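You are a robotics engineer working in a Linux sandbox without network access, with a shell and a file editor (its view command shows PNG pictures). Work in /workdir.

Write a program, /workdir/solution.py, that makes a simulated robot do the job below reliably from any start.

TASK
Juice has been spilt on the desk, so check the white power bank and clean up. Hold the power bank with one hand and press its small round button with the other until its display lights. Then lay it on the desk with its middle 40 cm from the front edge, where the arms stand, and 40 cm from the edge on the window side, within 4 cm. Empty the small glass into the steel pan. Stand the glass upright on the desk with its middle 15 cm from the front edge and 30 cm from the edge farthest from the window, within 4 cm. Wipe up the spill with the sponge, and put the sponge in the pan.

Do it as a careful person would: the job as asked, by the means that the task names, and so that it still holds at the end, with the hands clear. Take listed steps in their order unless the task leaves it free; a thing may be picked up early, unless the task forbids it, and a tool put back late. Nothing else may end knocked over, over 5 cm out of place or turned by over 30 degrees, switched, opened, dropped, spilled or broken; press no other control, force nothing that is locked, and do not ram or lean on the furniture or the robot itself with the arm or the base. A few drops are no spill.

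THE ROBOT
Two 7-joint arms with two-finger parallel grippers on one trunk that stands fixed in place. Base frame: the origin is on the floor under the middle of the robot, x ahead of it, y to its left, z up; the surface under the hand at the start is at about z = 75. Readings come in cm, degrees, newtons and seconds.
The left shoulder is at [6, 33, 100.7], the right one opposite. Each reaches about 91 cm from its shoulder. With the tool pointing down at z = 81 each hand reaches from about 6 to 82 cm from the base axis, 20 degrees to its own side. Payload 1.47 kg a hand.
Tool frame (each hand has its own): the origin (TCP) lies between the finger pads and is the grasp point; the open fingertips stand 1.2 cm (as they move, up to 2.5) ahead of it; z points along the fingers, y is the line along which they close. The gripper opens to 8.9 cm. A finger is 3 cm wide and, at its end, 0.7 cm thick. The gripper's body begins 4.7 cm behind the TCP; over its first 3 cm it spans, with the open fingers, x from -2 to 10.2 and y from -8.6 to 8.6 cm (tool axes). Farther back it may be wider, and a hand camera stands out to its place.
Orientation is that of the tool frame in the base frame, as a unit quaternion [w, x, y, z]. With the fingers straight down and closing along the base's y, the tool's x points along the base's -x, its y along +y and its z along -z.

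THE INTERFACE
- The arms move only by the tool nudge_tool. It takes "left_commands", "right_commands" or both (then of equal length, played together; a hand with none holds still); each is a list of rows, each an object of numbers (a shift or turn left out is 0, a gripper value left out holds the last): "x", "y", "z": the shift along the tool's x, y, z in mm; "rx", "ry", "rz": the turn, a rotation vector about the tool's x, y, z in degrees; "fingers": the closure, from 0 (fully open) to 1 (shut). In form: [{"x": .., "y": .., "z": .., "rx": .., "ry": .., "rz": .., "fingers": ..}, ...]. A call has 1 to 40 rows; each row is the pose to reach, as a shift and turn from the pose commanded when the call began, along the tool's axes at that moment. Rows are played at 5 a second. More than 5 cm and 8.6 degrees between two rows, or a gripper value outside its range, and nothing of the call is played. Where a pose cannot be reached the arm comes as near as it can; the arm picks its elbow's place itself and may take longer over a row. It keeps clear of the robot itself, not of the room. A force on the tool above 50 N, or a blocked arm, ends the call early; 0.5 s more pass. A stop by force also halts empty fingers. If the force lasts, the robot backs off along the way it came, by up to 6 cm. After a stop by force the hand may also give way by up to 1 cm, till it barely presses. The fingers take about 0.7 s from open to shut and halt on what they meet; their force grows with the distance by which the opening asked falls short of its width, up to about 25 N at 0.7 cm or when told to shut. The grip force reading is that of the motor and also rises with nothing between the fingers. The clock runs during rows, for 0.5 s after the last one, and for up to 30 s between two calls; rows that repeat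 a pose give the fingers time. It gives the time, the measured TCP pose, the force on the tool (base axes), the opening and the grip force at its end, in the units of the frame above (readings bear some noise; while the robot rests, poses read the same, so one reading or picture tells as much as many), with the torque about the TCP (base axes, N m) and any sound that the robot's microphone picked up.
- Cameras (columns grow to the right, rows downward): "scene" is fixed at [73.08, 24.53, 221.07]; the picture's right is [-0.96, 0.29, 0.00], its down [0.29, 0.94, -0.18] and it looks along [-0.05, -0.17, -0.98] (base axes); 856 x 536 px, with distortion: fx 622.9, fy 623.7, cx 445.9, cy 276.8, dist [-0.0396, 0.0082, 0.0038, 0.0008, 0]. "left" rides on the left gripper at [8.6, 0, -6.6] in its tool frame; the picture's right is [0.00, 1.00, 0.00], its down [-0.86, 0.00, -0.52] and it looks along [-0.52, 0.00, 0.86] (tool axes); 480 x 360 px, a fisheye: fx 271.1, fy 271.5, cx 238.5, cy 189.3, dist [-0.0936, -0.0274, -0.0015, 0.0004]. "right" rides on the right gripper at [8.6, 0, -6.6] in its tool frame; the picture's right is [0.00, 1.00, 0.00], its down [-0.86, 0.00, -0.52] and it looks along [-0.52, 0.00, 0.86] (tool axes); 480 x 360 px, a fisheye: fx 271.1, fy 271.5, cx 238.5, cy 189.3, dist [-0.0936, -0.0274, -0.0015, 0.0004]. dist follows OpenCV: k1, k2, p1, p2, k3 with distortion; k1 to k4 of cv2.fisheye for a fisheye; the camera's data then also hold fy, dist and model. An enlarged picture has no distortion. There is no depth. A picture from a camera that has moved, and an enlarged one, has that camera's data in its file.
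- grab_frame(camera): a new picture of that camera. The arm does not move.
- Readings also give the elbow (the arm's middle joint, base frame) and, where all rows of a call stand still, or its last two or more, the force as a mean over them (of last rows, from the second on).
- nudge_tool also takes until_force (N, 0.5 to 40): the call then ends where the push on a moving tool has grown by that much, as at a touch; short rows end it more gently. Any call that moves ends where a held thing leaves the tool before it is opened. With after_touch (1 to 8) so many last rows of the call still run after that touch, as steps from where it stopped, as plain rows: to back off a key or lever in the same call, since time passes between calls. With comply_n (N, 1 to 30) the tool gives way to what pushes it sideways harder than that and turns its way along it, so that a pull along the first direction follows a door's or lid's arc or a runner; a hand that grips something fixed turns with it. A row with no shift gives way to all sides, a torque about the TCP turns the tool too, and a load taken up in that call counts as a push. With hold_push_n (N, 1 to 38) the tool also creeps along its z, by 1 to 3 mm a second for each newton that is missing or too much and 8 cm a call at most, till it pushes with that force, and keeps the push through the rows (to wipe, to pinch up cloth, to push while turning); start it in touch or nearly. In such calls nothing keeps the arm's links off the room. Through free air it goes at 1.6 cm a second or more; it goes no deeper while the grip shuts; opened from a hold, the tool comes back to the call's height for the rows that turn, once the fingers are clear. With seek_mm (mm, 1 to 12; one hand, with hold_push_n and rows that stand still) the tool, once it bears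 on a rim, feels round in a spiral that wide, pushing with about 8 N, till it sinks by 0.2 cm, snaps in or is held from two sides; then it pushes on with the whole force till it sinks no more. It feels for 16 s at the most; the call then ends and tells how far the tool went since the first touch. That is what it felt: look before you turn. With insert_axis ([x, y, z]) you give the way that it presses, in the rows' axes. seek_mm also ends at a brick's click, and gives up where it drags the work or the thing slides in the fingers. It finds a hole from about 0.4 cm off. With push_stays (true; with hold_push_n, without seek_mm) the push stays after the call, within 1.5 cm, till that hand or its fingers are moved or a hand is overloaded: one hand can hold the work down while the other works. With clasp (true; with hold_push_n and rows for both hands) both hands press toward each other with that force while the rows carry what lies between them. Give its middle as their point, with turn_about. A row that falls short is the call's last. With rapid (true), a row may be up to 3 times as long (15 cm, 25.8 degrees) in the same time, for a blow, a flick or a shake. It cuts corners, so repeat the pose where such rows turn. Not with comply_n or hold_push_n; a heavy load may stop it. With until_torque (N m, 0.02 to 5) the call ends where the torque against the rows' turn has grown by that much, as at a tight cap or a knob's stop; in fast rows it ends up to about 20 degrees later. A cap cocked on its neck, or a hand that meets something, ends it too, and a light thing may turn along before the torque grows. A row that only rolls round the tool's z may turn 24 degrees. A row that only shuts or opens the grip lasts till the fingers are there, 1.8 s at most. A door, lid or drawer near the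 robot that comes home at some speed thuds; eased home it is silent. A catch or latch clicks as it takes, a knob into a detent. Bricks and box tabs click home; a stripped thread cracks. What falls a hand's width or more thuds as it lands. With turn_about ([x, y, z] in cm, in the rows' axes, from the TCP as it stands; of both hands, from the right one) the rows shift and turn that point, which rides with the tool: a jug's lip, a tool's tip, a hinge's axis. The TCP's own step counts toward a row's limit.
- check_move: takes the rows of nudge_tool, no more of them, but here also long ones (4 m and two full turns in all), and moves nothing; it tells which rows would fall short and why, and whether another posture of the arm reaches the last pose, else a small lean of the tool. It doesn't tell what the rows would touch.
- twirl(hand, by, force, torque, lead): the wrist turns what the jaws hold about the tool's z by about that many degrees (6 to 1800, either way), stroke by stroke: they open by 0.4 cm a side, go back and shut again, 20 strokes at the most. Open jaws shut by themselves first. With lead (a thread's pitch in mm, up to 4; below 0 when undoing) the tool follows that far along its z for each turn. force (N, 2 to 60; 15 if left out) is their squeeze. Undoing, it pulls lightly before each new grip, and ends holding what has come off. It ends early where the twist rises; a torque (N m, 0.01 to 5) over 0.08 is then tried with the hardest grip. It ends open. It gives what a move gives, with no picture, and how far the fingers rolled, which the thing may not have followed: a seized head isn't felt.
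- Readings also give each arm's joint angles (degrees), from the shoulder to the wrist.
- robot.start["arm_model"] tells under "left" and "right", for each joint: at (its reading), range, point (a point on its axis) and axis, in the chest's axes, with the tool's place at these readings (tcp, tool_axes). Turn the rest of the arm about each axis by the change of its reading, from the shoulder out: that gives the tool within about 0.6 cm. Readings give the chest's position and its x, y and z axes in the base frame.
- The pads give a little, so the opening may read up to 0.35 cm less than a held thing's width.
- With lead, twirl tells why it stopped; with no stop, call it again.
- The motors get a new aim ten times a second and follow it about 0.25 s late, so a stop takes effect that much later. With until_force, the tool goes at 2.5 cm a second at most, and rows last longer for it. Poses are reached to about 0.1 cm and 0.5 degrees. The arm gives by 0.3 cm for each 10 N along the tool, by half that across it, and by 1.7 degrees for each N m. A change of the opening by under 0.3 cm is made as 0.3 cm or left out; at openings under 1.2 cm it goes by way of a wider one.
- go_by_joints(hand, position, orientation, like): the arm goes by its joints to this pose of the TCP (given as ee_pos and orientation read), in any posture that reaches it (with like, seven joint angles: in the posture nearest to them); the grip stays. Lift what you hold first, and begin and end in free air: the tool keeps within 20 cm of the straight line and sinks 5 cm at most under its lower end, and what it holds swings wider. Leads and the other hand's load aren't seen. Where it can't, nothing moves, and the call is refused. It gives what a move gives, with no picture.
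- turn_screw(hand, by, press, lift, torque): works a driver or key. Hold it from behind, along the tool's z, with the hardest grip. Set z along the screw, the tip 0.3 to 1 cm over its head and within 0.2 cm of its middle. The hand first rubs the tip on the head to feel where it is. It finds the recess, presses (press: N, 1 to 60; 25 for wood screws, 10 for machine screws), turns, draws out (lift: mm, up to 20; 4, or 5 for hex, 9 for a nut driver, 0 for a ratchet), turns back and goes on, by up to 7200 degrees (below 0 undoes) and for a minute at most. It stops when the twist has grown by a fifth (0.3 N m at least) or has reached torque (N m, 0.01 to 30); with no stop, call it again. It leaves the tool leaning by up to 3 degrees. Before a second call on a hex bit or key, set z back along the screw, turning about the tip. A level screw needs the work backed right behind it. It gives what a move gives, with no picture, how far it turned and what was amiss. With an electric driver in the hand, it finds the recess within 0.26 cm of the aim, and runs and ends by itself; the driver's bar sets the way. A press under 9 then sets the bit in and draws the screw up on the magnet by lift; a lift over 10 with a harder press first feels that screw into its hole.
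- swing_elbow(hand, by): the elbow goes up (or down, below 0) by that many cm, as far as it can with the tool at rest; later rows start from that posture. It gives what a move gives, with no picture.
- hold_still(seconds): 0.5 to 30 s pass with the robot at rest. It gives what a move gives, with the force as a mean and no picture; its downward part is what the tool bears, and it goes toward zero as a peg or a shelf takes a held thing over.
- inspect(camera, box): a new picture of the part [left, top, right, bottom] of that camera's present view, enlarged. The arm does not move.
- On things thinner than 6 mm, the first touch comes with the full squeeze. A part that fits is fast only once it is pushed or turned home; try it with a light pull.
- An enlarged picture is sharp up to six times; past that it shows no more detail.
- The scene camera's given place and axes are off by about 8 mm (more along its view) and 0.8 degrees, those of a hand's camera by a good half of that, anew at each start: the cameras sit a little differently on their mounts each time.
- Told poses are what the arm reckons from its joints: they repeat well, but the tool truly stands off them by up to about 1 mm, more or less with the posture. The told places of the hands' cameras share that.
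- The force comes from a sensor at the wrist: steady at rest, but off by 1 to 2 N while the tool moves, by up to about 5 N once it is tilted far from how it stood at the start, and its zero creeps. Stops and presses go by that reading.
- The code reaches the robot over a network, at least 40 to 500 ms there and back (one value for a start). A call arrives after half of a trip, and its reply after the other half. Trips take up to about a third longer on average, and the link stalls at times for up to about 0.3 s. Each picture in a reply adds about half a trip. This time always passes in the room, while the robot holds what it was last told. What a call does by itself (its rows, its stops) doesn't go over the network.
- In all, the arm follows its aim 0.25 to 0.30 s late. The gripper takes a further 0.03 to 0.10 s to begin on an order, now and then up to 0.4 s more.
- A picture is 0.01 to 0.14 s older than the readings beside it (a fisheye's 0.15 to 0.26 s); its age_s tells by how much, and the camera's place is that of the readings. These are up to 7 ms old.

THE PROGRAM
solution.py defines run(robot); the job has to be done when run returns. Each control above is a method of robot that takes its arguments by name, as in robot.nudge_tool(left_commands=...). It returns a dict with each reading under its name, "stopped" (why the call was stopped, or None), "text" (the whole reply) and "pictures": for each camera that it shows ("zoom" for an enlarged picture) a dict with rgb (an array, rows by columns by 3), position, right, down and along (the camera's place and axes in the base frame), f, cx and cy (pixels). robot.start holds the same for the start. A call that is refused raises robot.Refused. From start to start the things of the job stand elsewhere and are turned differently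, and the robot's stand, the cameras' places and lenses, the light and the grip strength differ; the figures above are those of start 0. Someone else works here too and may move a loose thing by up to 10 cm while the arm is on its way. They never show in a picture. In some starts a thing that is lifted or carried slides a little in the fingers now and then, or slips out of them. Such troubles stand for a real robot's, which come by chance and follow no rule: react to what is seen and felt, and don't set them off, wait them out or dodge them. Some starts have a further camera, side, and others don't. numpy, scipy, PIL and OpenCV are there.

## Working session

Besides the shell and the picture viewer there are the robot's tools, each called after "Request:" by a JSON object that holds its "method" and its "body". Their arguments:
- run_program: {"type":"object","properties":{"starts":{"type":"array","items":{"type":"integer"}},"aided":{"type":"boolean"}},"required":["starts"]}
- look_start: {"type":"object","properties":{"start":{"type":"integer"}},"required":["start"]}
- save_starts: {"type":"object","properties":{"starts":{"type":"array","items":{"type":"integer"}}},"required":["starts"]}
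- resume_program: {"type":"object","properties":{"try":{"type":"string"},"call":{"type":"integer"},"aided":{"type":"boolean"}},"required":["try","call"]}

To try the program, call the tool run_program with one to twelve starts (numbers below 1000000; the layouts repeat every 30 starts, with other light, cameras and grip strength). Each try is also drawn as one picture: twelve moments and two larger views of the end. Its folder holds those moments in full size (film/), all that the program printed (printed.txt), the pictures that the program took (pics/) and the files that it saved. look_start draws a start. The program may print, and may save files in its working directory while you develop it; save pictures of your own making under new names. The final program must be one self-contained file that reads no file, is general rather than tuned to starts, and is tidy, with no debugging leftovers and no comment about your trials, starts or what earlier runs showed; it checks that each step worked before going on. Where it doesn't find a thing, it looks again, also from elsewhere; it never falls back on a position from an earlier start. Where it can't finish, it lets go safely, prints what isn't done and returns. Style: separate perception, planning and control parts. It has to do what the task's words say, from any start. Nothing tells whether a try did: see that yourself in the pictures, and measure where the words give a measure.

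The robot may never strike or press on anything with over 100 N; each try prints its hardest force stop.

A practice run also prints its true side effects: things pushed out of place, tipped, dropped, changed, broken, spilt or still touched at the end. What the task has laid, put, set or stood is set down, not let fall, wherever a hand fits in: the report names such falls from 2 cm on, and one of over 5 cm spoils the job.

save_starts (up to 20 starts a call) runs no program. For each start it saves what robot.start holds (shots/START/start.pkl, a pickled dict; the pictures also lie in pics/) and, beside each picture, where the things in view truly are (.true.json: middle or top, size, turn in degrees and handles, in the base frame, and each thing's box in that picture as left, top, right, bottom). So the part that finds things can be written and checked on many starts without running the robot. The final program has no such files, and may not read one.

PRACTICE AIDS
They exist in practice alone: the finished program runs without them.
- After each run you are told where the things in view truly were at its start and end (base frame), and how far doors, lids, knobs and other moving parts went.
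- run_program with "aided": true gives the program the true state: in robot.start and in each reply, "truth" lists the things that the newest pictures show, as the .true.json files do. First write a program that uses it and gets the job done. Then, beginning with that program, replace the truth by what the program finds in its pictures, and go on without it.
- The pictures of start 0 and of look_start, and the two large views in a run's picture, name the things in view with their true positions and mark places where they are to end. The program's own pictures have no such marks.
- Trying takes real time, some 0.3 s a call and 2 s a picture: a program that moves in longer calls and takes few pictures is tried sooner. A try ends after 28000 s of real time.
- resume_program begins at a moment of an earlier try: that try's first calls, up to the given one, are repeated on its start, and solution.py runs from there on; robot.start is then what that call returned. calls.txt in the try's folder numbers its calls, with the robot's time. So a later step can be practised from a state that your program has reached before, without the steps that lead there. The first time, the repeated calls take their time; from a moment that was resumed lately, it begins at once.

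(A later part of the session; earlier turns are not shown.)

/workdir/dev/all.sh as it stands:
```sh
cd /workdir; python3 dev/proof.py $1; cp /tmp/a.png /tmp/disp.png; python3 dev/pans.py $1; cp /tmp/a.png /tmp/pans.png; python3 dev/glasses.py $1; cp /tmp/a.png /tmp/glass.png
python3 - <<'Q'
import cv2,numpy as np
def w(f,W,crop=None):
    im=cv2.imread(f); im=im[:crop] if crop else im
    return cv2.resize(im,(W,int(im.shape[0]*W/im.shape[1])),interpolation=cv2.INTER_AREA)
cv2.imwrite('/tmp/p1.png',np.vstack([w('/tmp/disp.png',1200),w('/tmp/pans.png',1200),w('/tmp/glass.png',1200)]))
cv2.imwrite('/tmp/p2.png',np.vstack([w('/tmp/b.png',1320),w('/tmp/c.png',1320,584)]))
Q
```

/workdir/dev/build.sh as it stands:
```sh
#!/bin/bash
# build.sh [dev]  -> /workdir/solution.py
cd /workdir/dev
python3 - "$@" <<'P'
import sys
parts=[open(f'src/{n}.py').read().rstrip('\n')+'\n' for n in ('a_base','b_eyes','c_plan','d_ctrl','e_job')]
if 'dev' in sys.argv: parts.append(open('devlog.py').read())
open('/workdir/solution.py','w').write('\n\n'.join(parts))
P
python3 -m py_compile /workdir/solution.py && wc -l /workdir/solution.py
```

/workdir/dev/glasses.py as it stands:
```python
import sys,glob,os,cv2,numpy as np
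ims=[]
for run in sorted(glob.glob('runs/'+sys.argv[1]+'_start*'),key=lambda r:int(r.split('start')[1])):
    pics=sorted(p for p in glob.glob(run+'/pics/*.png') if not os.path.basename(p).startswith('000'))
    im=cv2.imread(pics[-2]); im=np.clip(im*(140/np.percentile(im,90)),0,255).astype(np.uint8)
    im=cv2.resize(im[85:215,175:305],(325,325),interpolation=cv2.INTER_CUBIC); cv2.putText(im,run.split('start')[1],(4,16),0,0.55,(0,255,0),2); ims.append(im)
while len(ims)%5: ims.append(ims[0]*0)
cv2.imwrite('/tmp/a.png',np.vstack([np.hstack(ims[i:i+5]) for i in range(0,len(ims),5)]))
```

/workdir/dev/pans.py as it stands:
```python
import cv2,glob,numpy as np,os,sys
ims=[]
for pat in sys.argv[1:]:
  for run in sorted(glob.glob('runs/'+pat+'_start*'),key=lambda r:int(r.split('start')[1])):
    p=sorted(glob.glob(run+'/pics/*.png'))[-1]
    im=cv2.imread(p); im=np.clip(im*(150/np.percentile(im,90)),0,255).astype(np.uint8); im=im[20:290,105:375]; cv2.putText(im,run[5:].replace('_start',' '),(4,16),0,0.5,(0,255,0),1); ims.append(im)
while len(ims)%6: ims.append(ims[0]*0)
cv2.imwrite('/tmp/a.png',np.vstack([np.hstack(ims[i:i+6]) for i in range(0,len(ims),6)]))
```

```bash
cd /workdir/dev; cat src/b_eyes.py
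```

```text
# ======================================================================================
# Perception: outlines of known size are laid over the pictures where their edges fit
# ======================================================================================

WOOD = 0.32             # the desk top is warmer in colour than this, the room around it is not


class View:
    """One picture with its camera. Its cues are images of log colour, NaN where hidden."""

    def __init__(self, picture, correction=np.zeros(3), tint=(0.0, 0.0, 0.0)):
        self.lens = picture
        self.axes = np.array([picture["right"], picture["down"], picture["along"]])
        self.position = picture["position"] + correction @ self.axes
        smooth = cv2.GaussianBlur(picture["rgb"].astype(np.float32), (0, 0), 0.7)
        red, green, blue = cv2.split(np.log(smooth + 6) - np.float32(tint))
        pale, wide = np.minimum(np.minimum(red, green), blue), np.ones((9, 9), np.uint8)
        foam = 0.45 - np.abs(np.maximum(green, blue) - red - 0.45)      # a dull green or blue
        self.cues = {"pale": pale, "green": green, "yellow": green - blue,
                     "warm": red - blue, "grey": blue - red,
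                     "foam": cv2.morphologyEx(foam.clip(-0.15), cv2.MORPH_OPEN, wide[:5, :5]),
                     "ridge": cv2.morphologyEx(pale, cv2.MORPH_TOPHAT, wide)}

    def project(self, points):
        """Pixel columns and rows of points; far outside the picture if they are not in it."""
        own = np.asarray(points - self.position, np.float32) @ self.axes.T.astype(np.float32)
        x, y, z = np.moveaxis(own, -1, 0)
        aside = np.sqrt(x * x + y * y) + 1e-6
        angle, lens = np.arctan2(aside, z), self.lens
        k1, k2, k3, k4 = map(float, lens["dist"])
        square = angle * angle
        scale = angle * (1 + square * (k1 + square * (k2 + square * (k3 + square * k4)))) / aside
        return (np.where(angle < 1.0, x * scale * lens["f"] + lens["cx"], -1e3).astype(np.float32),
                (y * scale * lens["fy"] + lens["cy"]).astype(np.float32))

    def sample(self, cue, points):
        """The cue at an array of points in space."""
        count = points.size // 3
        columns, rows = (np.resize(part, (count // 512 + 1, 512)) for part in self.project(points))
        values = cv2.remap(self.cues[cue], columns, rows, cv2.INTER_LINEAR, borderValue=np.nan)
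        return values.ravel()[:count].reshape(points.shape[:-1])

    def pixel_size(self, point):
        return np.linalg.norm(point - self.position) / self.lens["f"]

    def doubt(self, point):
        """By about how much a place on the desk may be misjudged from here."""
        ray = point - self.position
        return 0.15 + 0.008 * (ray @ ray) / max(1.0, -ray[2])

    def covered(self, centres, radii):
        """The pixels behind these spheres."""
        mask = np.zeros(self.cues["pale"].shape, np.uint8)
        for centre, radius, column, row in zip(centres, radii, *self.project(centres)):
            if column > -500:
                size = min(radius / self.pixel_size(centre), 500)
                cv2.circle(mask, (round(column), round(row)), round(size), 1, -1)
        return mask > 0

    def without(self, centres, radii):
        """This view, but for what lies behind these spheres."""
        view, mask, hidden = copy(self), self.covered(centres, radii), np.float32("nan")
        view.cues = {name: np.where(mask, hidden, cue) for name, cue in self.cues.items()}
        return view


class Outline:
    """Marks on a thing's edges. Across each the cue falls, outward, by some contrast."""

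    def __init__(self, cue, contrast, marks, period=360.0, grid=1.0, span=(-1.0, 1.0)):
        marks = np.vstack(marks)
        self.cue, self.contrast, self.span = cue, contrast, span
        self.period, self.grid = period, grid
        self.points, self.normals, self.walls = marks[:, :3], marks[:, 3:6], marks[:, 6]

    def contrasts(self, view, poses, reach, every=1):
        """By pose and mark, between points that far to both sides of the edge. Where a
        wall below the edge faces the camera, its foot is the outline."""
        poses = poses.astype(np.float32)
        turns = poses[:, :3, :3].transpose(0, 2, 1)
        points = self.points[::every].astype(np.float32) @ turns + poses[:, None, :3, 3]
        normals = self.normals[::every].astype(np.float32) @ turns
        if self.walls.any():
            facing = (normals * (view.position.astype(np.float32) - points)).sum(-1) > 0
            points[..., 2] -= facing * self.walls[::every]
        inner, outer = (view.sample(self.cue, points + way * reach * normals) for way in self.span)
        return inner - outer

    def scores(self, view, poses, reach, ceiling, every=1):
        parts = np.array_split(poses, len(poses) // 8000 + 1)
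        contrasts = np.vstack([self.contrasts(view, part, reach, every) for part in parts])
        return np.nan_to_num(np.tanh(contrasts / (ceiling * self.contrast))).mean(1)

    def refine(self, view, poses, free):
        """Shifts and turns each pose to where the edges are sharpest. free holds the first
        steps along and about the pose's axes."""
        steps = np.array(list(product(*[(0.0, -size, size) if size else (0.0,) for size in free])))
        finest = 1.3 * view.pixel_size(poses[0, :3, 3])
        for share in (1.0, 1.0, 0.5, 0.5, 0.25, 0.25, 0.12, 0.12, 0.06, 0.06):
            moves = np.tile(np.eye(4), (len(steps), 1, 1))
            moves[:, :3, :3] = Rotation.from_rotvec(share * steps[:, 3:], degrees=True).as_matrix()
            moves[:, :3, 3] = share * steps[:, :3]
            moved = poses[:, None] @ moves
            reach = max(finest, 1.3 * share * max(free[:3]))
            scores = self.scores(view, moved.reshape(-1, 4, 4), reach, 4.0).reshape(len(poses), -1)
            poses = moved[np.arange(len(poses)), scores.argmax(1)]
        return poses[scores.max(1).argmax()]

    def support(self, view, pose):
        """The share of the marks that are in sight, and of those the share that fit."""
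        reach = max(0.33, 2.2 * view.pixel_size(pose[:3, 3]))
        contrasts = self.contrasts(view, pose[None], reach)[0]
        in_sight = np.isfinite(contrasts)
        return in_sight.mean(), (contrasts > self.contrast).sum() / max(1, in_sight.sum())

    def search(self, view, places, yaws):
        """The best fitting pose on the desk, about one of these places and yaws."""
        turns = np.array([level_frame([0.0, 0.0], yaw) for yaw in yaws])
        poses = np.tile(turns, (len(places), 1, 1))
        poses[:, :2, 3] = places.repeat(len(turns), axis=0)
        scores = self.scores(view, poses, 0.9 * self.grid, 1.5, every=3)
        free = (self.grid / 2, self.grid / 2, 0, 0, 0, 4.0 if self.period else 0)
        return self.refine(view, poses[np.argsort(-scores)[:12]], free)


def line_marks(begin, end, count, wall=0.0):
    """Marks (point, normal, height of the wall below); the normals point to the right."""
    along = np.subtract(end, begin) / np.linalg.norm(np.subtract(end, begin))
    shared = np.tile([*np.cross(along, UP), wall], (count, 1))
    return np.hstack([np.linspace(begin, end, count), shared])


def box_marks(middle, length, width, corner, counts, wall=0.0):
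    """Marks on the sides of a level rectangle, clear of its rounded corners."""
    sides, halves = [], [(length / 2, width / 2), (width / 2, length / 2)]
    for turn, (half, out), count in zip((0, 90, 180, 270), halves * 2, counts * 2):
        along, centre = (half - corner) * heading(turn), middle + out * heading(turn - 90)
        sides.append(line_marks(centre - along, centre + along, count, wall))
    return np.vstack(sides)


def ring_marks(radius, height, count):
    outward = np.array([heading(angle) for angle in np.arange(count) * 360 / count])
    return np.hstack([radius * outward + height * UP, outward, np.zeros((count, 1))])


def inward(marks):
    return marks * [1, 1, 1, -1, -1, -1, 1]


OUTLINES = {
    "bank": Outline("pale", 0.25, [
        line_marks([-6.2, -3.28, 2.2], [6.8, -3.28, 2.2], 16, wall=1.9),
        line_marks([7.75, -2.5, 2.2], [7.75, 2.5, 2.2], 10, wall=1.9),
        line_marks([6.8, 3.28, 2.2], [-6.2, 3.28, 2.2], 16, wall=1.9),
        line_marks([-6.72, 2.5, 2.4], [-6.72, -2.5, 2.4], 10),
        inward(box_marks(DISPLAY, 2.65, 1.6, 0.3, (5, 3)))]),
    "sponge": Outline("foam", 0.1, [box_marks([0.0, 0.0, 3.1], 9.5, 6.6, 1.0, (13, 10), 2.9)],
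                      period=180.0),
    "pan": Outline("pale", 0.2, [ring_marks(7.0, PAN_HEIGHT, 61)], period=0.0, grid=0.7),
    "glass": Outline("ridge", 0.08, [ring_marks(2.81, GLASS_HEIGHT, 37),
                                     inward(ring_marks(2.81, GLASS_HEIGHT, 37))],
                     period=0.0, grid=0.3, span=(0.0, 1.6)),
}
HANDLE = Outline("grey", 0.25, [line_marks([8.0, -1.2, 6.2], [20.0, -1.2, 8.8], 13),
                                line_marks([20.0, 1.2, 8.8], [8.0, 1.2, 6.2], 13)])


class Mount:
    """How a hand's camera really sits, and how it tints. Both are told by the open fingers:
    they are grey, and their edges stay put from picture to picture, unlike the room's."""

    def __init__(self):
        self.edges, self.greys = [], []
        self.correction, self.tint = np.zeros((2, 3))
        pad = box_marks([0.05, -0.83, FULL_GAP / 2], 2.9, 3.85, 0.4, (6, 8))
        back = line_marks([1.5, -1.7, 5.33], [1.5, 0.6, 5.33], 8)
        face = box_marks([0.05, -0.83, FULL_GAP / 2], 1.2, 2.4, 0.2, (2, 3))
        self.rims, self.faces = (np.vstack([marks[:, [0, 2, 1]] * [1, side, 1] for side in (-1, 1)])
                                 for marks in (np.vstack([pad, back]), face))

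    def learn(self, picture, tool):
        view = View(picture)
        logs = cv2.GaussianBlur(np.log(picture["rgb"].astype(np.float32) + 8), (0, 0), 1.5)
        slopes = np.sqrt((np.array(np.gradient(logs, axis=(0, 1))) ** 2).sum((0, 3)))
        self.edges.append(np.tanh(slopes / 0.08))
        view.cues["edge"] = np.mean(self.edges, axis=0)
        best = np.zeros(3)
        for step, count in ((0.12, 12), (0.03, 4)):
            shifts = best + step * (np.indices([2 * count + 1] * 3).reshape(3, -1).T - count)
            rims, faces = (np.nanmean(view.sample("edge", transform(tool, points)
                                                  - (shifts @ view.axes)[:, None]), axis=1)
                           for points in (self.rims, self.faces))
            best = shifts[np.nanargmax(rims - 0.3 * faces)]
        faces = transform(tool, self.faces) - best @ view.axes
        self.greys.append([np.nanmedian(view.sample(cue, faces)) for cue in ("warm", "yellow")])
        warm, yellow = np.median(self.greys, axis=0)
        self.correction, self.tint = best, np.array([warm - yellow, 0.0, -yellow])


def find_edge(views, length, poses):
    """Of these poses for an edge of the top (x points outward), the one where the wood ends."""
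    edge = Outline("warm", 0.12, [line_marks([0, -length / 2, 0], [0, length / 2, 0], 40)])

    def wood_share(side):
        points = np.vstack([edge.points + side * out * edge.normals for out in (1, 3, 5, 7)])
        points = points[::2] @ poses[:, :3, :3].transpose(0, 2, 1) + poses[:, None, :3, 3]
        warm = np.hstack([view.sample("warm", points) for view in views])
        return (warm > WOOD).sum(1) / (np.isfinite(warm).sum(1) + 20)

    endings = wood_share(-1) - 3 * wood_share(1)
    rough = poses[endings.argmax()]
    near = poses[np.abs((poses[:, :3, 3] - rough[:3, 3]) @ rough[:3, 0]) < 2.5]
    scores = sum(edge.scores(view, near, reach, 4.0) for view in views for reach in (0.5, 1.2))
    best = near[scores.argmax()]
    contrasts = np.vstack([edge.contrasts(view, best[None], 1.2) for view in views])
    return best if endings.max() > 0.4 and (contrasts > edge.contrast).any(0).mean() > 0.5 else None


def find_desk(views):
    """The desk's front edge, and its side edges where they begin, or None."""
    front = find_edge(views, 80.0, np.array([
        level_frame(-distance * heading(180 + yaw), 180 + yaw)
        for distance, yaw in product(np.arange(12.0, 56.0, 0.25), np.arange(-8.0, 8.1, 0.5))]))
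    if front is None:
        return None
    yaw, sides = wrap(azimuth(front[:3, 0]) - 180), []
    for outward in (yaw - 90, yaw + 90):
        sides.append(find_edge(views, 28.0, np.array([
            level_frame(front[:3, 3] + 18 * heading(yaw) + distance * heading(outward), outward)
            for distance in np.arange(25.0, 95.0, 0.25)])))
    if any(side is None for side in sides):
        return None
    window, far = (side[:3, 3] @ heading(yaw + 90) for side in sides)
    return Desk(front[:3, 3] @ heading(yaw), window, far, yaw)


def without_specks(mask, size):
    return cv2.morphologyEx(mask.astype(np.uint8), cv2.MORPH_OPEN, np.ones((size, size)))


class Clutter:
    """What else is on the desk: all that no view shows as wood. Pale things count as tall."""

    CELL, LOW, TALL = 1.0, 7.0, 32.0

    def __init__(self, views, desk):
        self.cells = lattice([70.0, 0.0], [55.0, 90.0], self.CELL)
        warm, pale = (np.array([view.sample(cue, self.cells) for view in views])
                      for cue in ("warm", "pale"))
        wood, on_desk = warm > WOOD, np.minimum(*desk.inset(self.cells)) > 2.5
        taken = np.isfinite(warm).any(0) & ~wood.any(0) & on_desk
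        tall = taken & (pale > np.median(pale[wood]) + 1.1).any(0)
        self.maps = []
        for mask, least in ((taken, 3), (tall, 5)):
            mask = without_specks(mask, least)
            outside, inside = (cv2.distanceTransform(m, cv2.DIST_L2, 5) for m in (1 - mask, mask))
            self.maps.append(self.CELL * (outside - inside).clip(-99, 99))

    def distances(self, points):
        """From points in space to the low and to the tall clutter."""
        index = np.rint((points[..., :2] - self.cells[0, 0, :2]) / self.CELL).astype(int)
        index = tuple(np.moveaxis(index.clip(0, np.array(self.cells.shape[:2]) - 1), -1, 0))
        return [prism_distance(flat[index], points[..., 2] - DESK_Z - height)
                for flat, height in zip(self.maps, (self.LOW, self.TALL))]


def find_stains(view, desk, middle, half_sizes):
    """(area, width, centre) of the light patches on the wood there, the largest first.
    A sharp rim tells them from the sheen."""
    step = 0.25
    cells = lattice(middle, half_sizes, step)
    light, warm = view.sample("green", cells), view.sample("warm", cells)
    wood = distance_transform_edt((warm > WOOD - 0.05) & (np.minimum(*desk.inset(cells)) > 0.5)) > 3
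    if not wood.any():
        return []
    nearest_wood = distance_transform_edt(~wood, return_distances=False, return_indices=True)
    levels = (40 * light[tuple(nearest_wood)]).astype(np.uint8)
    light = cv2.GaussianBlur(levels / 40, (0, 0), 1.0)
    excess = light - cv2.medianBlur(levels, 71) / 40
    count, labels = cv2.connectedComponents(without_specks(wood & (excess > 0.2), 4))
    stains, rim = [], cv2.getStructuringElement(cv2.MORPH_ELLIPSE, (7, 7))
    for label in range(1, count):
        patch = (labels == label).astype(np.uint8)
        inner, outer = patch > cv2.erode(patch, rim), cv2.dilate(patch, rim) > patch
        if np.median(light[inner]) - np.median(light[outer]) > 0.19:
            width = 2 * step * distance_transform_edt(patch).max()
            stains.append((patch.sum() * step ** 2, width, cells[patch > 0].mean(0)[:2]))
    return sorted(stains, key=lambda stain: -stain[0])


class Eyes:
    """Turns the hands' pictures into what the scene holds, and into checks of the work."""

    def __init__(self, body, scene):
        self.body, self.scene = body, scene
        self.mounts, self.overviews = {hand: Mount() for hand in HANDS}, []

    def view(self, hand, picture):
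        """The view of a picture just taken, without what the robot itself hides."""
        mount = self.mounts[hand]
        if self.body.gap(hand) > FULL_GAP - 0.1 and len(mount.edges) < 8:
            mount.learn(picture, self.body.pose(hand))
        parts = [part for side in HANDS for part in self.body.models[side].spheres(
            self.body.posture(side), self.body.gap(side)).values()]
        return View(picture, mount.correction, mount.tint).without(
            np.vstack([centres[0] for centres, _ in parts]),
            np.hstack([radii for _, radii in parts]) + 0.25)

    def load_pose(self, hand):
        return self.body.pose(hand) @ np.linalg.inv(self.scene.held[hand].grip)

    def _past(self, view, lying=()):
        """The view without what the loads, and these things on the desk, hide."""
        poses = [(hold.name, self.load_pose(hand), 0.6)
                 for hand, hold in self.scene.held.items() if hold]
        poses += [(name, self.scene.things[name].frame, 1.5) for name in lying if name in SPHERES]
        for name, pose, margin in poses:
            spheres = np.array(SPHERES[name])
            view = view.without(transform(pose, spheres[:, :3]), spheres[:, 3] + margin)
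        return view

    # ---- where things are -----------------------------------------------------------

    def _note(self, view, name, pose):
        """Takes a sighting over, unless a surer one agrees with it."""
        known, period = self.scene.things.get(name), OUTLINES[name].period
        found = Thing(pose[:2, 3], known.yaw if known else 0.0, view.doubt(pose[:3, 3]))
        if period:
            found.yaw += wrap(azimuth(pose[:3, 0]) - found.yaw, period)
        elif name == "pan":
            turned = np.array([level_frame(found.xy, yaw) for yaw in range(0, 360, 2)])
            fits = np.tanh(HANDLE.contrasts(view, turned, 1.1) / (2 * HANDLE.contrast))
            scores = np.nan_to_num(fits - 0.45).mean(1)
            if not known or scores.max() > 0.22:
                found.yaw = azimuth(turned[scores.argmax(), :3, 0])
        if (not known or found.doubt < known.doubt + 0.1 or abs(wrap(found.yaw - known.yaw)) > 12
                or found.distance(known.xy) > 1.5 * (found.doubt + known.doubt)):
            self.scene.things[name] = found

    def _search(self, view, name, middle, half_sizes):
        """Looks for a thing in that area, wherever no other one shows; True if it is there."""
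        outline, free = OUTLINES[name], self._past(view, self.scene.lying().keys() - {name})
        places = lattice(middle, half_sizes, outline.grid) + outline.points[0, 2] * UP
        places = places[np.isfinite(free.sample("pale", places))]
        if self.scene.desk:
            places = places[np.minimum(*self.scene.desk.inset(places)) > 0]
        if not len(places):
            return False
        pose = outline.search(view, places[:, :2], np.arange(0.0, outline.period or 1.0, 9.0))
        in_sight, fit = outline.support(view, pose)
        if in_sight > 0.6 and fit > 0.78:
            self._note(view, name, pose)
        return in_sight > 0.6 and fit > 0.78

    def _track(self, view, name):
        """Looks for a thing where it was, or if that place is empty, round about."""
        outline, known = OUTLINES[name], self.scene.things[name]
        if outline.support(view, known.frame)[0] < 0.25:
            return False
        yaws = known.yaw + np.array([-9.0, 0.0, 9.0] if outline.period else [0.0])
        pose = outline.search(view, lattice(known.xy, 1.5, 0.3).reshape(-1, 3)[:, :2], yaws)
        in_sight, fit = outline.support(view, pose)
        if fit > 0.75 and in_sight > (0.62 if outline.period else 0.45):
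            self._note(view, name, pose)
            return True
        if fit > 0.75 and in_sight > 0.35 and known.distance(pose[:2, 3]) < 0.6:
            return True
        return self._search(view, name, known.xy, 13.0)

    def sees(self, view, wanted):
        """Brings the things on the desk up to date; True if the wanted one is in the view."""
        view = self._past(view)
        seen = [name for name in self.scene.lying() if name in OUTLINES and self._track(view, name)]
        if wanted == "spill":
            return self._find_spill(view, self.scene.things["spill"].xy, 16.0)
        return wanted in seen

    def _search_desk(self, view, name):
        if name == "spill":
            return self._find_spill(view, [60.0, 0.0], [45.0, 75.0])
        return self._search(self._past(view), name, [60.0, 0.0], [45.0, 75.0])

    def _map_clutter(self):
        views = [self._past(view, self.scene.things) for view in self.overviews]
        self.scene.clutter = Clutter(views, self.scene.desk)

    def search(self, view, name):
        """Looks for a thing all over the desk; True if it is found."""
        missed, found = name not in self.scene.things, self._search_desk(view, name)
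        if missed and found:
            self._map_clutter()
        return found

    def _find_spill(self, view, middle, half_sizes):
        view, known = self._past(view, self.scene.lying()), self.scene.things.get("spill")
        for area, width, xy in find_stains(view, self.scene.desk, middle, half_sizes):
            hidden = np.isnan(view.sample("pale", lattice(xy, 5.0, 1.0))).mean()
            if 18 < area < min(150, 3 * width ** 2) and width > 3.8 and hidden < 0.4:
                found = Thing(xy, 0.0, view.doubt(np.append(xy, DESK_Z)) + 6 * hidden)
                if not known or found.doubt < known.doubt:
                    self.scene.things["spill"] = found
                return True
        return False

    def survey(self, views):
        """Finds the desk and all on it; True if nothing is missed."""
        self.scene.desk, self.overviews = find_desk(views), views
        if not self.scene.desk:
            return False
        for name, view in product([*OUTLINES, "spill"], views):
            self._search_desk(view, name)
        self._map_clutter()
        return len(self.scene.things) > len(OUTLINES)

    def refine_hold(self, view, hand):
        """Measures how the bank really lies in that hand; True if it is seen there."""
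        outline, pose = OUTLINES["bank"], self.load_pose(hand)
        shifts = product(np.arange(-1.6, 1.7, 0.4), repeat=3)
        poses = np.array([shifted(pose, shift) for shift in shifts])
        poses = poses[np.argsort(-outline.scores(view, poses, 0.4, 1.5))[:3]]
        pose = outline.refine(view, poses, (0.3, 0.3, 0.5, 0.0, 3.0, 2.0))
        in_sight, fit = outline.support(view, pose)
        if in_sight > 0.4 and fit > 0.7:
            self.scene.held[hand] = Hold("bank", np.linalg.inv(pose) @ self.body.pose(hand))
        return in_sight > 0.4 and fit > 0.7

    # ---- how the work went ----------------------------------------------------------

    def display_is_lit(self, view, hand):
        """Whether figures as pale as the bank's case show within its display."""
        if not self.refine_hold(view, hand):
            return False
        patch = lattice([0.0, 0.0], [0.9, 0.4], 0.05) - DESK_Z * UP
        display, case = (view.sample("pale", transform(self.load_pose(hand), middle + patch))
                         for middle in (DISPLAY, DISPLAY * [1, 0, 1]))
        return (display > np.nanmedian(case) - 0.4).mean() > 0.1

    def _share(self, view, name, height, half_size, cue, level):
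        """The share of a level square over a thing's middle where a cue passes that level."""
        square = lattice(self.scene.things[name].xy, half_size, 0.2) + height * UP
        return (view.sample(cue, square) > level).mean()

    def glass_is_empty(self, view):
        return self._share(view, "glass", 1.2, 1.2, "yellow", 1.1) < 0.3

    def sponge_is_in_pan(self, view):
        return self._share(view, "pan", SPONGE_SIZE[2], 4.0, "foam", 0.15) > 0.45

    def sponge_came_along(self, before, after, hand):
        """Whether as much foam shows about the fingers after a rise of the hand as before."""
        near = after.covered(self.body.pose(hand)[None, :3, 3], [4.5])
        areas = [(view.cues["foam"][near] > 0.15).sum() for view in (before, after)]
        return areas[1] > 0.9 * areas[0] > 0

    def is_clean(self, view):
        """Whether the spill's place is in sight and bare. What is left becomes the spill."""
        spill, view = self.scene.things["spill"], self._past(view, self.scene.lying())
        for area, _, xy in find_stains(view, self.scene.desk, spill.xy, 16.0):
            if area > 1.0 and spill.distance(xy) < 7.0:
                self.scene.things["spill"] = Thing(xy)
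                return False
        return np.isfinite(view.sample("pale", lattice(spill.xy, 4.0, 0.5))).mean() > 0.7
```

```bash
cd /workdir/dev; ./build.sh; awk 'length>100' ../solution.py; grep -nE "open\(|pickle|truth|_say|start [0-9]" ../solution.py; python3 -m pyflakes ../solution.py 2>/dev/null; grep -n "def stow(" -A24 ../solution.py; cp ../solution.py solution_final_candidate4.py; rm -rf /tmp/src_040; cp -r src /tmp/src_040; md5sum ../solution.py
```

```text
1779 /workdir/solution.py
1200:    def stow(self, hand, grip):
1201-        """The sponge comes from where the pan shows beyond it, and goes down into the pan
1202-        as far as the opened hand fits in. The note has the hand's lowest pose while it is
1203-        shut, and at each of the STOW_GAPS."""
1204-        pan, options = self.scene.things["pan"], []
1205-        own_side, middle = azimuth(grip[:3, 1]) + 90, SPONGE_SIZE[2] / 2 * UP
1206-        for turn, pitch, short in product(range(-88, 89, 22), (0.0, -10.0, -4.0, 4.0, 10.0, 20.0),
1207-                                          (0.0, 0.4, 0.8)):
1208-            side = self._bearing(hand, pan.xy) + turn
1209-            axes = hand_axes(side, pitch) @ hand_axes(own_side).T
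1210-            centre = np.append(pan.xy, DESK_Z + PAN_FLOOR) + middle - short * heading(side)
1211-            bottom = frame(centre - axes @ middle, axes) @ grip
1212-            rises = [self._least_rise(bottom, gap) for gap in (SPONGE_GAP, *STOW_GAPS)]
1213-            if all(rises):
1214-                lowest = [shifted(bottom, rise * UP) for rise in rises]
1215-                above = shifted(bottom, (PAN_HEIGHT + 2.5) * UP)
1216-                keys = [shifted(above, 3.5 * UP - STAND_OFF * heading(side)), above, lowest[1]]
1217-                edge = rises[0] - SPONGE_SIZE[0] / 2 * np.sin(np.radians(abs(pitch)))
1218-                cost = abs(turn) / 90 + abs(pitch) / 12 + short + rises[1] ** 3
1219-                options.append(Option(cost + 20 * max(0.0, edge - DIP_HEIGHT), keys, lowest))
1220-        return Manoeuvre(options, STOW_GAPS[0], ("spill", "pan floor"))
1221-
1222-    def stowing_grips(self, hand):
1223-        """The sponge's grips with which it can be put into the pan, with the cost of that."""
1224-        grips = plain_grips("sponge")
b27558ce9645decb0ec793de92183297  ../solution.py
```

Request:
{"method": "run_program", "body": {"starts": [480,481,482,483,484,485,486,487,488,489]}}

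```text
start 480: the program ran to its end; ended at 287 s after 162 calls; force stops 0; side effects: none; picture: runs/040_start480/film.png
truly, at the start (base frame, cm): power bank middle [36.5, -22.0, 76.2], turned 42.0 degrees; power bank button middle [31.4, -24.8, 77.5], slid to -0.0 (shut 0.0, open 0.1); repair desk top [72.2, 0.0, 75.0], turned -90.0 degrees; small glass middle [68.8, 25.1, 78.6], turned -127.0 degrees; milk pan middle [65.9, 5.2, 79.9], turned 31.0 degrees; sponge middle [41.7, 7.4, 76.6]; spare pan top [59.3, 1.7, 75.5], turned 31.0 degrees
truly, at the end (base frame, cm): power bank middle [69.4, -20.8, 76.2], turned -120.0 degrees; power bank button middle [73.4, -16.6, 77.5], slid to -0.0 (shut 0.0, open 0.1); repair desk top [72.2, 0.0, 75.0], turned -90.0 degrees; small glass middle [44.5, 29.4, 78.6], turned -97.0 degrees; milk pan middle [65.9, 5.2, 79.9], turned 31.0 degrees; sponge middle [59.4, 1.5, 77.1]; spare pan top [59.3, 1.7, 75.5], turned 31.0 degrees
truly, parts that move: power bank button slides from 0 (shut) to 1 (open) mm: -0 at the start, -0 to 0.4 on the way, -0 at the end; lid latch turns from 0 (shut) to 60 (open) degrees: -0 at the start, -0 to -0 on the way, -0 at the end; cook lever slides from 0 (shut) to 12 (open) mm: -0 at the start, -0 to -0 on the way, -0 at the end; rice cooker lid turns from 0 (shut) to 93 (open) degrees: -0 at the start, -0 to -0 on the way, -0 at the end; pen button slides from 0 (shut) to 5 (open) mm: -0 at the start, -0 to -0 on the way, -0 at the end
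Setback: the right hand was stopped: stopped in row 7 (right hand): the held thing left the tool; the commanded pose is now the measured one.
The job is done.

start 481: the program ran to its end; ended at 264 s after 137 calls; force stops 0; side effects: none; picture: runs/040_start481/film.png
truly, at the start (base frame, cm): power bank middle [42.3, -41.0, 76.2], turned -160.0 degrees; repair desk top [72.2, 0.0, 75.0], turned -90.0 degrees; small glass middle [33.9, 27.0, 78.6], turned 1.0 degrees; milk pan middle [81.9, 13.1, 79.9], turned -5.0 degrees; sponge middle [33.9, 10.8, 76.6]; spare pan top [74.5, 14.1, 75.5], turned -5.0 degrees
truly, at the end (base frame, cm): power bank middle [69.4, -19.4, 76.2], turned -149.0 degrees; power bank button middle [75.0, -17.7, 77.5], slid to -0.0 (shut 0.0, open 0.1); repair desk top [72.2, 0.0, 75.0], turned -90.0 degrees; small glass middle [44.5, 30.1, 78.6], turned -44.0 degrees; milk pan middle [81.9, 13.1, 79.9], turned -5.0 degrees; sponge middle [74.5, 14.1, 77.1]; spare pan top [74.5, 14.1, 75.5], turned -5.0 degrees
truly, parts that move: power bank button slides from 0 (shut) to 1 (open) mm: -0 at the start, -0 to 0.4 on the way, -0 at the end; lid latch turns from 0 (shut) to 60 (open) degrees: -0 at the start, -0 to -0 on the way, -0 at the end; cook lever slides from 0 (shut) to 12 (open) mm: -0 at the start, -0 to -0 on the way, -0 at the end; rice cooker lid turns from 0 (shut) to 93 (open) degrees: -0 at the start, -0 to -0 on the way, -0 at the end; pen button slides from 0 (shut) to 5 (open) mm: -0 at the start, -0 to -0 on the way, -0 at the end
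The job is done.

start 482: the program ran to its end; ended at 261 s after 142 calls; force stops 0; side effects: none; picture: runs/040_start482/film.png
truly, at the start (base frame, cm): power bank middle [45.3, -38.0, 76.2], turned 45.0 degrees; repair desk top [77.2, 0.0, 75.0], turned -90.0 degrees; small glass middle [39.7, 47.4, 78.6], turned -23.0 degrees; milk pan middle [63.2, 9.1, 79.9], turned 90.0 degrees; sponge middle [42.2, 17.5, 76.6]; spare pan top [62.8, 1.6, 75.5], turned 90.0 degrees
truly, at the end (base frame, cm): power bank middle [74.0, -19.9, 76.2], turned -135.0 degrees; power bank button middle [79.0, -16.9, 77.5], slid to -0.0 (shut 0.0, open 0.1); repair desk top [77.2, 0.0, 75.0], turned -90.0 degrees; small glass middle [49.8, 30.2, 78.6], turned -38.0 degrees; milk pan middle [63.2, 9.1, 79.9], turned 90.0 degrees; sponge middle [62.8, 1.5, 77.1]; spare pan top [62.8, 1.6, 75.5], turned 90.0 degrees
truly, parts that move: power bank button slides from 0 (shut) to 1 (open) mm: -0 at the start, -0 to 0.5 on the way, -0 at the end; lid latch turns from 0 (shut) to 60 (open) degrees: -0 at the start, -0 to -0 on the way, -0 at the end; rice cooker lid turns from 0 (shut) to 93 (open) degrees: -0 at the start, -0 to -0 on the way, -0 at the end; cook lever slides from 0 (shut) to 12 (open) mm: -0 at the start, -0 to -0 on the way, -0 at the end; pen button slides from 0 (shut) to 5 (open) mm: -0 at the start, -0 to -0 on the way, -0 at the end
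The job is done.

start 483: the program ran to its end; ended at 289 s after 144 calls; force stops 0; side effects: none; picture: runs/040_start483/film.png
truly, at the start (base frame, cm): power bank middle [46.0, -39.6, 76.2], turned 178.0 degrees; repair desk top [82.2, 0.0, 75.0], turned -90.0 degrees; small glass middle [44.9, 31.0, 78.6], turned -178.0 degrees; milk pan middle [95.6, 11.7, 79.9], turned 42.0 degrees; sponge middle [65.1, -4.6, 76.6]; spare pan top [89.8, 7.0, 75.5], turned 42.0 degrees
truly, at the end (base frame, cm): power bank middle [79.4, -20.9, 76.2], turned -105.0 degrees; power bank button middle [82.2, -15.8, 77.5], slid to -0.0 (shut 0.0, open 0.1); repair desk top [82.2, 0.0, 75.0], turned -90.0 degrees; small glass middle [54.8, 29.8, 78.6], turned -178.0 degrees; milk pan middle [95.6, 11.7, 79.9], turned 42.0 degrees; sponge middle [89.6, 7.1, 77.1]; spare pan top [89.8, 7.0, 75.5], turned 42.0 degrees
truly, parts that move: power bank button slides from 0 (shut) to 1 (open) mm: -0 at the start, -0 to 0.7 on the way, -0 at the end; lid latch turns from 0 (shut) to 60 (open) degrees: -0 at the start, -0 to -0 on the way, -0 at the end; cook lever slides from 0 (shut) to 12 (open) mm: -0 at the start, -0 to -0 on the way, -0 at the end; rice cooker lid turns from 0 (shut) to 93 (open) degrees: -0 at the start, -0 to -0 on the way, -0 at the end; pen button slides from 0 (shut) to 5 (open) mm: -0 at the start, -0 to -0 on the way, -0 at the end
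The job is done.

start 484: the program ran to its end; ended at 299 s after 160 calls; force stops 0; side effects: none; picture: runs/040_start484/film.png
truly, at the start (base frame, cm): power bank middle [59.8, -16.6, 76.2], turned 8.0 degrees; repair desk top [77.2, 0.0, 75.0], turned -90.0 degrees; small glass middle [56.5, 17.4, 78.6], turned 154.0 degrees; milk pan middle [96.9, 16.7, 79.9], turned 22.0 degrees; sponge middle [39.8, 27.6, 76.6]; spare pan top [89.8, 14.2, 75.5], turned 22.0 degrees
truly, at the end (base frame, cm): power bank middle [74.5, -20.3, 76.2], turned -135.0 degrees; power bank button middle [79.5, -17.3, 77.5], slid to -0.0 (shut 0.0, open 0.1); repair desk top [77.2, 0.0, 75.0], turned -90.0 degrees; small glass middle [49.3, 29.7, 78.6], turned -75.0 degrees; milk pan middle [96.9, 16.7, 79.9], turned 22.0 degrees; sponge middle [89.5, 14.1, 77.1]; spare pan top [89.8, 14.2, 75.5], turned 22.0 degrees
truly, parts that move: lid latch turns from 0 (shut) to 60 (open) degrees: -0 at the start, -0 to -0 on the way, -0 at the end; power bank button slides from 0 (shut) to 1 (open) mm: -0 at the start, -0 to 0.3 on the way, -0 at the end; cook lever slides from 0 (shut) to 12 (open) mm: -0 at the start, -0 to -0 on the way, -0 at the end; rice cooker lid turns from 0 (shut) to 93 (open) degrees: -0 at the start, -0 to -0 on the way, -0 at the end; pen button slides from 0 (shut) to 5 (open) mm: -0 at the start, -0 to -0 on the way, -0 at the end
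Setback: the right hand was stopped: stopped in row 3 (right hand): the held thing left the tool; the commanded pose is now the measured one.
The job is done.

start 485: the program ran to its end; ended at 276 s after 137 calls; force stops 0; side effects: none; picture: runs/040_start485/film.png
truly, at the start (base frame, cm): power bank middle [50.8, -42.5, 76.2], turned -144.0 degrees; repair desk top [77.2, -5.0, 75.0], turned -90.0 degrees; small glass middle [54.5, 13.9, 78.6], turned 32.0 degrees; milk pan middle [91.4, 6.2, 79.9], turned 14.0 degrees; sponge middle [47.5, 2.7, 76.6]; spare pan top [84.0, 4.7, 75.5], turned 14.0 degrees
truly, at the end (base frame, cm): power bank middle [74.4, -25.8, 76.2], turned -135.0 degrees; power bank button middle [79.4, -22.8, 77.5], slid to -0.0 (shut 0.0, open 0.1); repair desk top [77.2, -5.0, 75.0], turned -90.0 degrees; small glass middle [50.0, 24.9, 78.6], turned 47.0 degrees; milk pan middle [91.3, 6.2, 79.9], turned 14.0 degrees; sponge middle [84.2, 4.6, 77.1]; spare pan top [84.0, 4.7, 75.5], turned 14.0 degrees
truly, parts that move: power bank button slides from 0 (shut) to 1 (open) mm: -0 at the start, -0 to 0.5 on the way, -0 at the end; lid latch turns from 0 (shut) to 60 (open) degrees: -0 at the start, -0 to -0 on the way, -0 at the end; rice cooker lid turns from 0 (shut) to 93 (open) degrees: -0 at the start, -0 to -0 on the way, -0 at the end; cook lever slides from 0 (shut) to 12 (open) mm: -0 at the start, -0 to -0 on the way, -0 at the end; pen button slides from 0 (shut) to 5 (open) mm: -0 at the start, -0 to -0 on the way, -0 at the end
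The job is done.

start 486: the program ran to its end; ended at 281 s after 137 calls; force stops 0; side effects: none; picture: runs/040_start486/film.png
truly, at the start (base frame, cm): power bank middle [60.5, -25.3, 76.2], turned 24.0 degrees; repair desk top [82.2, -5.0, 75.0], turned -90.0 degrees; small glass middle [69.7, 43.9, 78.6], turned -25.0 degrees; milk pan middle [86.9, 4.3, 79.9], turned 27.0 degrees; sponge middle [51.9, 11.2, 76.6]; spare pan top [80.1, 1.2, 75.5], turned 27.0 degrees
truly, at the end (base frame, cm): power bank middle [78.9, -25.1, 76.2], turned -135.0 degrees; power bank button middle [83.9, -22.0, 77.5], slid to -0.0 (shut 0.0, open 0.1); repair desk top [82.2, -5.0, 75.0], turned -90.0 degrees; small glass middle [54.7, 24.5, 78.6], turned -25.0 degrees; milk pan middle [86.9, 4.3, 79.9], turned 27.0 degrees; sponge middle [80.1, 1.1, 77.1]; spare pan top [80.1, 1.2, 75.5], turned 27.0 degrees
truly, parts that move: power bank button slides from 0 (shut) to 1 (open) mm: -0 at the start, -0 to 0.2 on the way, -0 at the end; lid latch turns from 0 (shut) to 60 (open) degrees: -0 at the start, -0 to -0 on the way, -0 at the end; cook lever slides from 0 (shut) to 12 (open) mm: -0 at the start, -0 to -0 on the way, -0 at the end; rice cooker lid turns from 0 (shut) to 93 (open) degrees: -0 at the start, -0 to -0 on the way, -0 at the end; pen button slides from 0 (shut) to 5 (open) mm: -0 at the start, -0 to -0 on the way, -0 at the end
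The job is done.

start 487: the program ran to its end; ended at 270 s after 139 calls; force stops 0; side effects: none; picture: runs/040_start487/film.png
truly, at the start (base frame, cm): power bank middle [48.5, -40.3, 76.2], turned -12.0 degrees; repair desk top [77.2, 5.0, 75.0], turned -90.0 degrees; small glass middle [39.6, 34.2, 78.6], turned 50.0 degrees; milk pan middle [88.4, 14.7, 79.9], turned 18.0 degrees; sponge middle [63.5, 2.6, 76.6]; spare pan top [81.2, 12.8, 75.5], turned 18.0 degrees
truly, at the end (base frame, cm): power bank middle [74.3, -15.4, 76.2], turned -120.0 degrees; power bank button middle [78.3, -11.2, 77.5], slid to -0.0 (shut 0.0, open 0.1); repair desk top [77.2, 5.0, 75.0], turned -90.0 degrees; small glass middle [49.8, 34.8, 78.6], turned -6.0 degrees; milk pan middle [88.4, 14.7, 79.9], turned 18.0 degrees; sponge middle [81.1, 12.7, 77.1]; spare pan top [81.2, 12.8, 75.5], turned 18.0 degrees
truly, parts that move: power bank button slides from 0 (shut) to 1 (open) mm: -0 at the start, -0 to 0.3 on the way, -0 at the end; lid latch turns from 0 (shut) to 60 (open) degrees: -0 at the start, -0 to -0 on the way, -0 at the end; cook lever slides from 0 (shut) to 12 (open) mm: -0 at the start, -0 to -0 on the way, -0 at the end; rice cooker lid turns from 0 (shut) to 93 (open) degrees: -0 at the start, -0 to -0 on the way, -0 at the end; pen button slides from 0 (shut) to 5 (open) mm: -0 at the start, -0 to -0 on the way, -0 at the end
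The job is done.

start 488: the program ran to its end; ended at 267 s after 145 calls; force stops 0; side effects: none; picture: runs/040_start488/film.png
truly, at the start (base frame, cm): power bank middle [47.0, -35.7, 76.2], turned 16.0 degrees; repair desk top [77.2, 5.0, 75.0], turned -90.0 degrees; small glass middle [50.7, 53.1, 78.6], turned -112.0 degrees; milk pan middle [69.1, 19.6, 79.9], turned -52.0 degrees; sponge middle [42.5, 21.3, 76.6]; spare pan top [64.7, 25.7, 75.5], turned -52.0 degrees
truly, at the end (base frame, cm): power bank middle [74.5, -15.2, 76.2], turned -135.0 degrees; power bank button middle [79.5, -12.2, 77.5], slid to -0.0 (shut 0.0, open 0.1); repair desk top [77.2, 5.0, 75.0], turned -90.0 degrees; small glass middle [49.6, 34.5, 78.6], turned -169.0 degrees; milk pan middle [69.1, 19.6, 79.9], turned -52.0 degrees; sponge middle [64.7, 25.7, 77.1]; spare pan top [64.7, 25.7, 75.5], turned -52.0 degrees
truly, parts that move: power bank button slides from 0 (shut) to 1 (open) mm: -0 at the start, -0 to 0.5 on the way, -0 at the end; lid latch turns from 0 (shut) to 60 (open) degrees: -0 at the start, -0 to -0 on the way, -0 at the end; cook lever slides from 0 (shut) to 12 (open) mm: -0 at the start, -0 to -0 on the way, -0 at the end; rice cooker lid turns from 0 (shut) to 93 (open) degrees: -0 at the start, -0 to -0 on the way, -0 at the end; pen button slides from 0 (shut) to 5 (open) mm: -0 at the start, -0 to -0 on the way, -0 at the end
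The job is done.

start 489: the program ran to its end; ended at 306 s after 139 calls; force stops 0; side effects: none; picture: runs/040_start489/film.png
truly, at the start (base frame, cm): power bank middle [56.8, -28.6, 76.2], turned 87.0 degrees; repair desk top [77.2, 0.0, 75.0], turned -90.0 degrees; small glass middle [62.0, 30.4, 78.6], turned 97.0 degrees; milk pan middle [72.4, 14.2, 79.9], turned -168.0 degrees; sponge middle [66.3, -3.6, 76.6]; spare pan top [79.8, 15.4, 75.5], turned -168.0 degrees
truly, at the end (base frame, cm): power bank middle [74.7, -19.9, 76.2], turned -135.0 degrees; power bank button middle [79.7, -16.9, 77.5], slid to -0.0 (shut 0.0, open 0.1); repair desk top [77.2, 0.0, 75.0], turned -90.0 degrees; small glass middle [49.3, 30.2, 78.6], turned 114.0 degrees; milk pan middle [72.4, 14.2, 79.9], turned -168.0 degrees; sponge middle [79.7, 15.7, 77.1]; spare pan top [79.8, 15.4, 75.5], turned -168.0 degrees
truly, parts that move: power bank button slides from 0 (shut) to 1 (open) mm: -0 at the start, -0 to 0.4 on the way, -0 at the end; lid latch turns from 0 (shut) to 60 (open) degrees: -0 at the start, -0 to -0 on the way, -0 at the end; cook lever slides from 0 (shut) to 12 (open) mm: -0 at the start, -0 to -0 on the way, -0 at the end; rice cooker lid turns from 0 (shut) to 93 (open) degrees: -0 at the start, -0 to -0 on the way, -0 at the end; pen button slides from 0 (shut) to 5 (open) mm: -0 at the start, -0 to -0 on the way, -0 at the end
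The job is done.
```

```bash
cd /workdir; bash dev/all.sh 040
```

```text
(no output)
```

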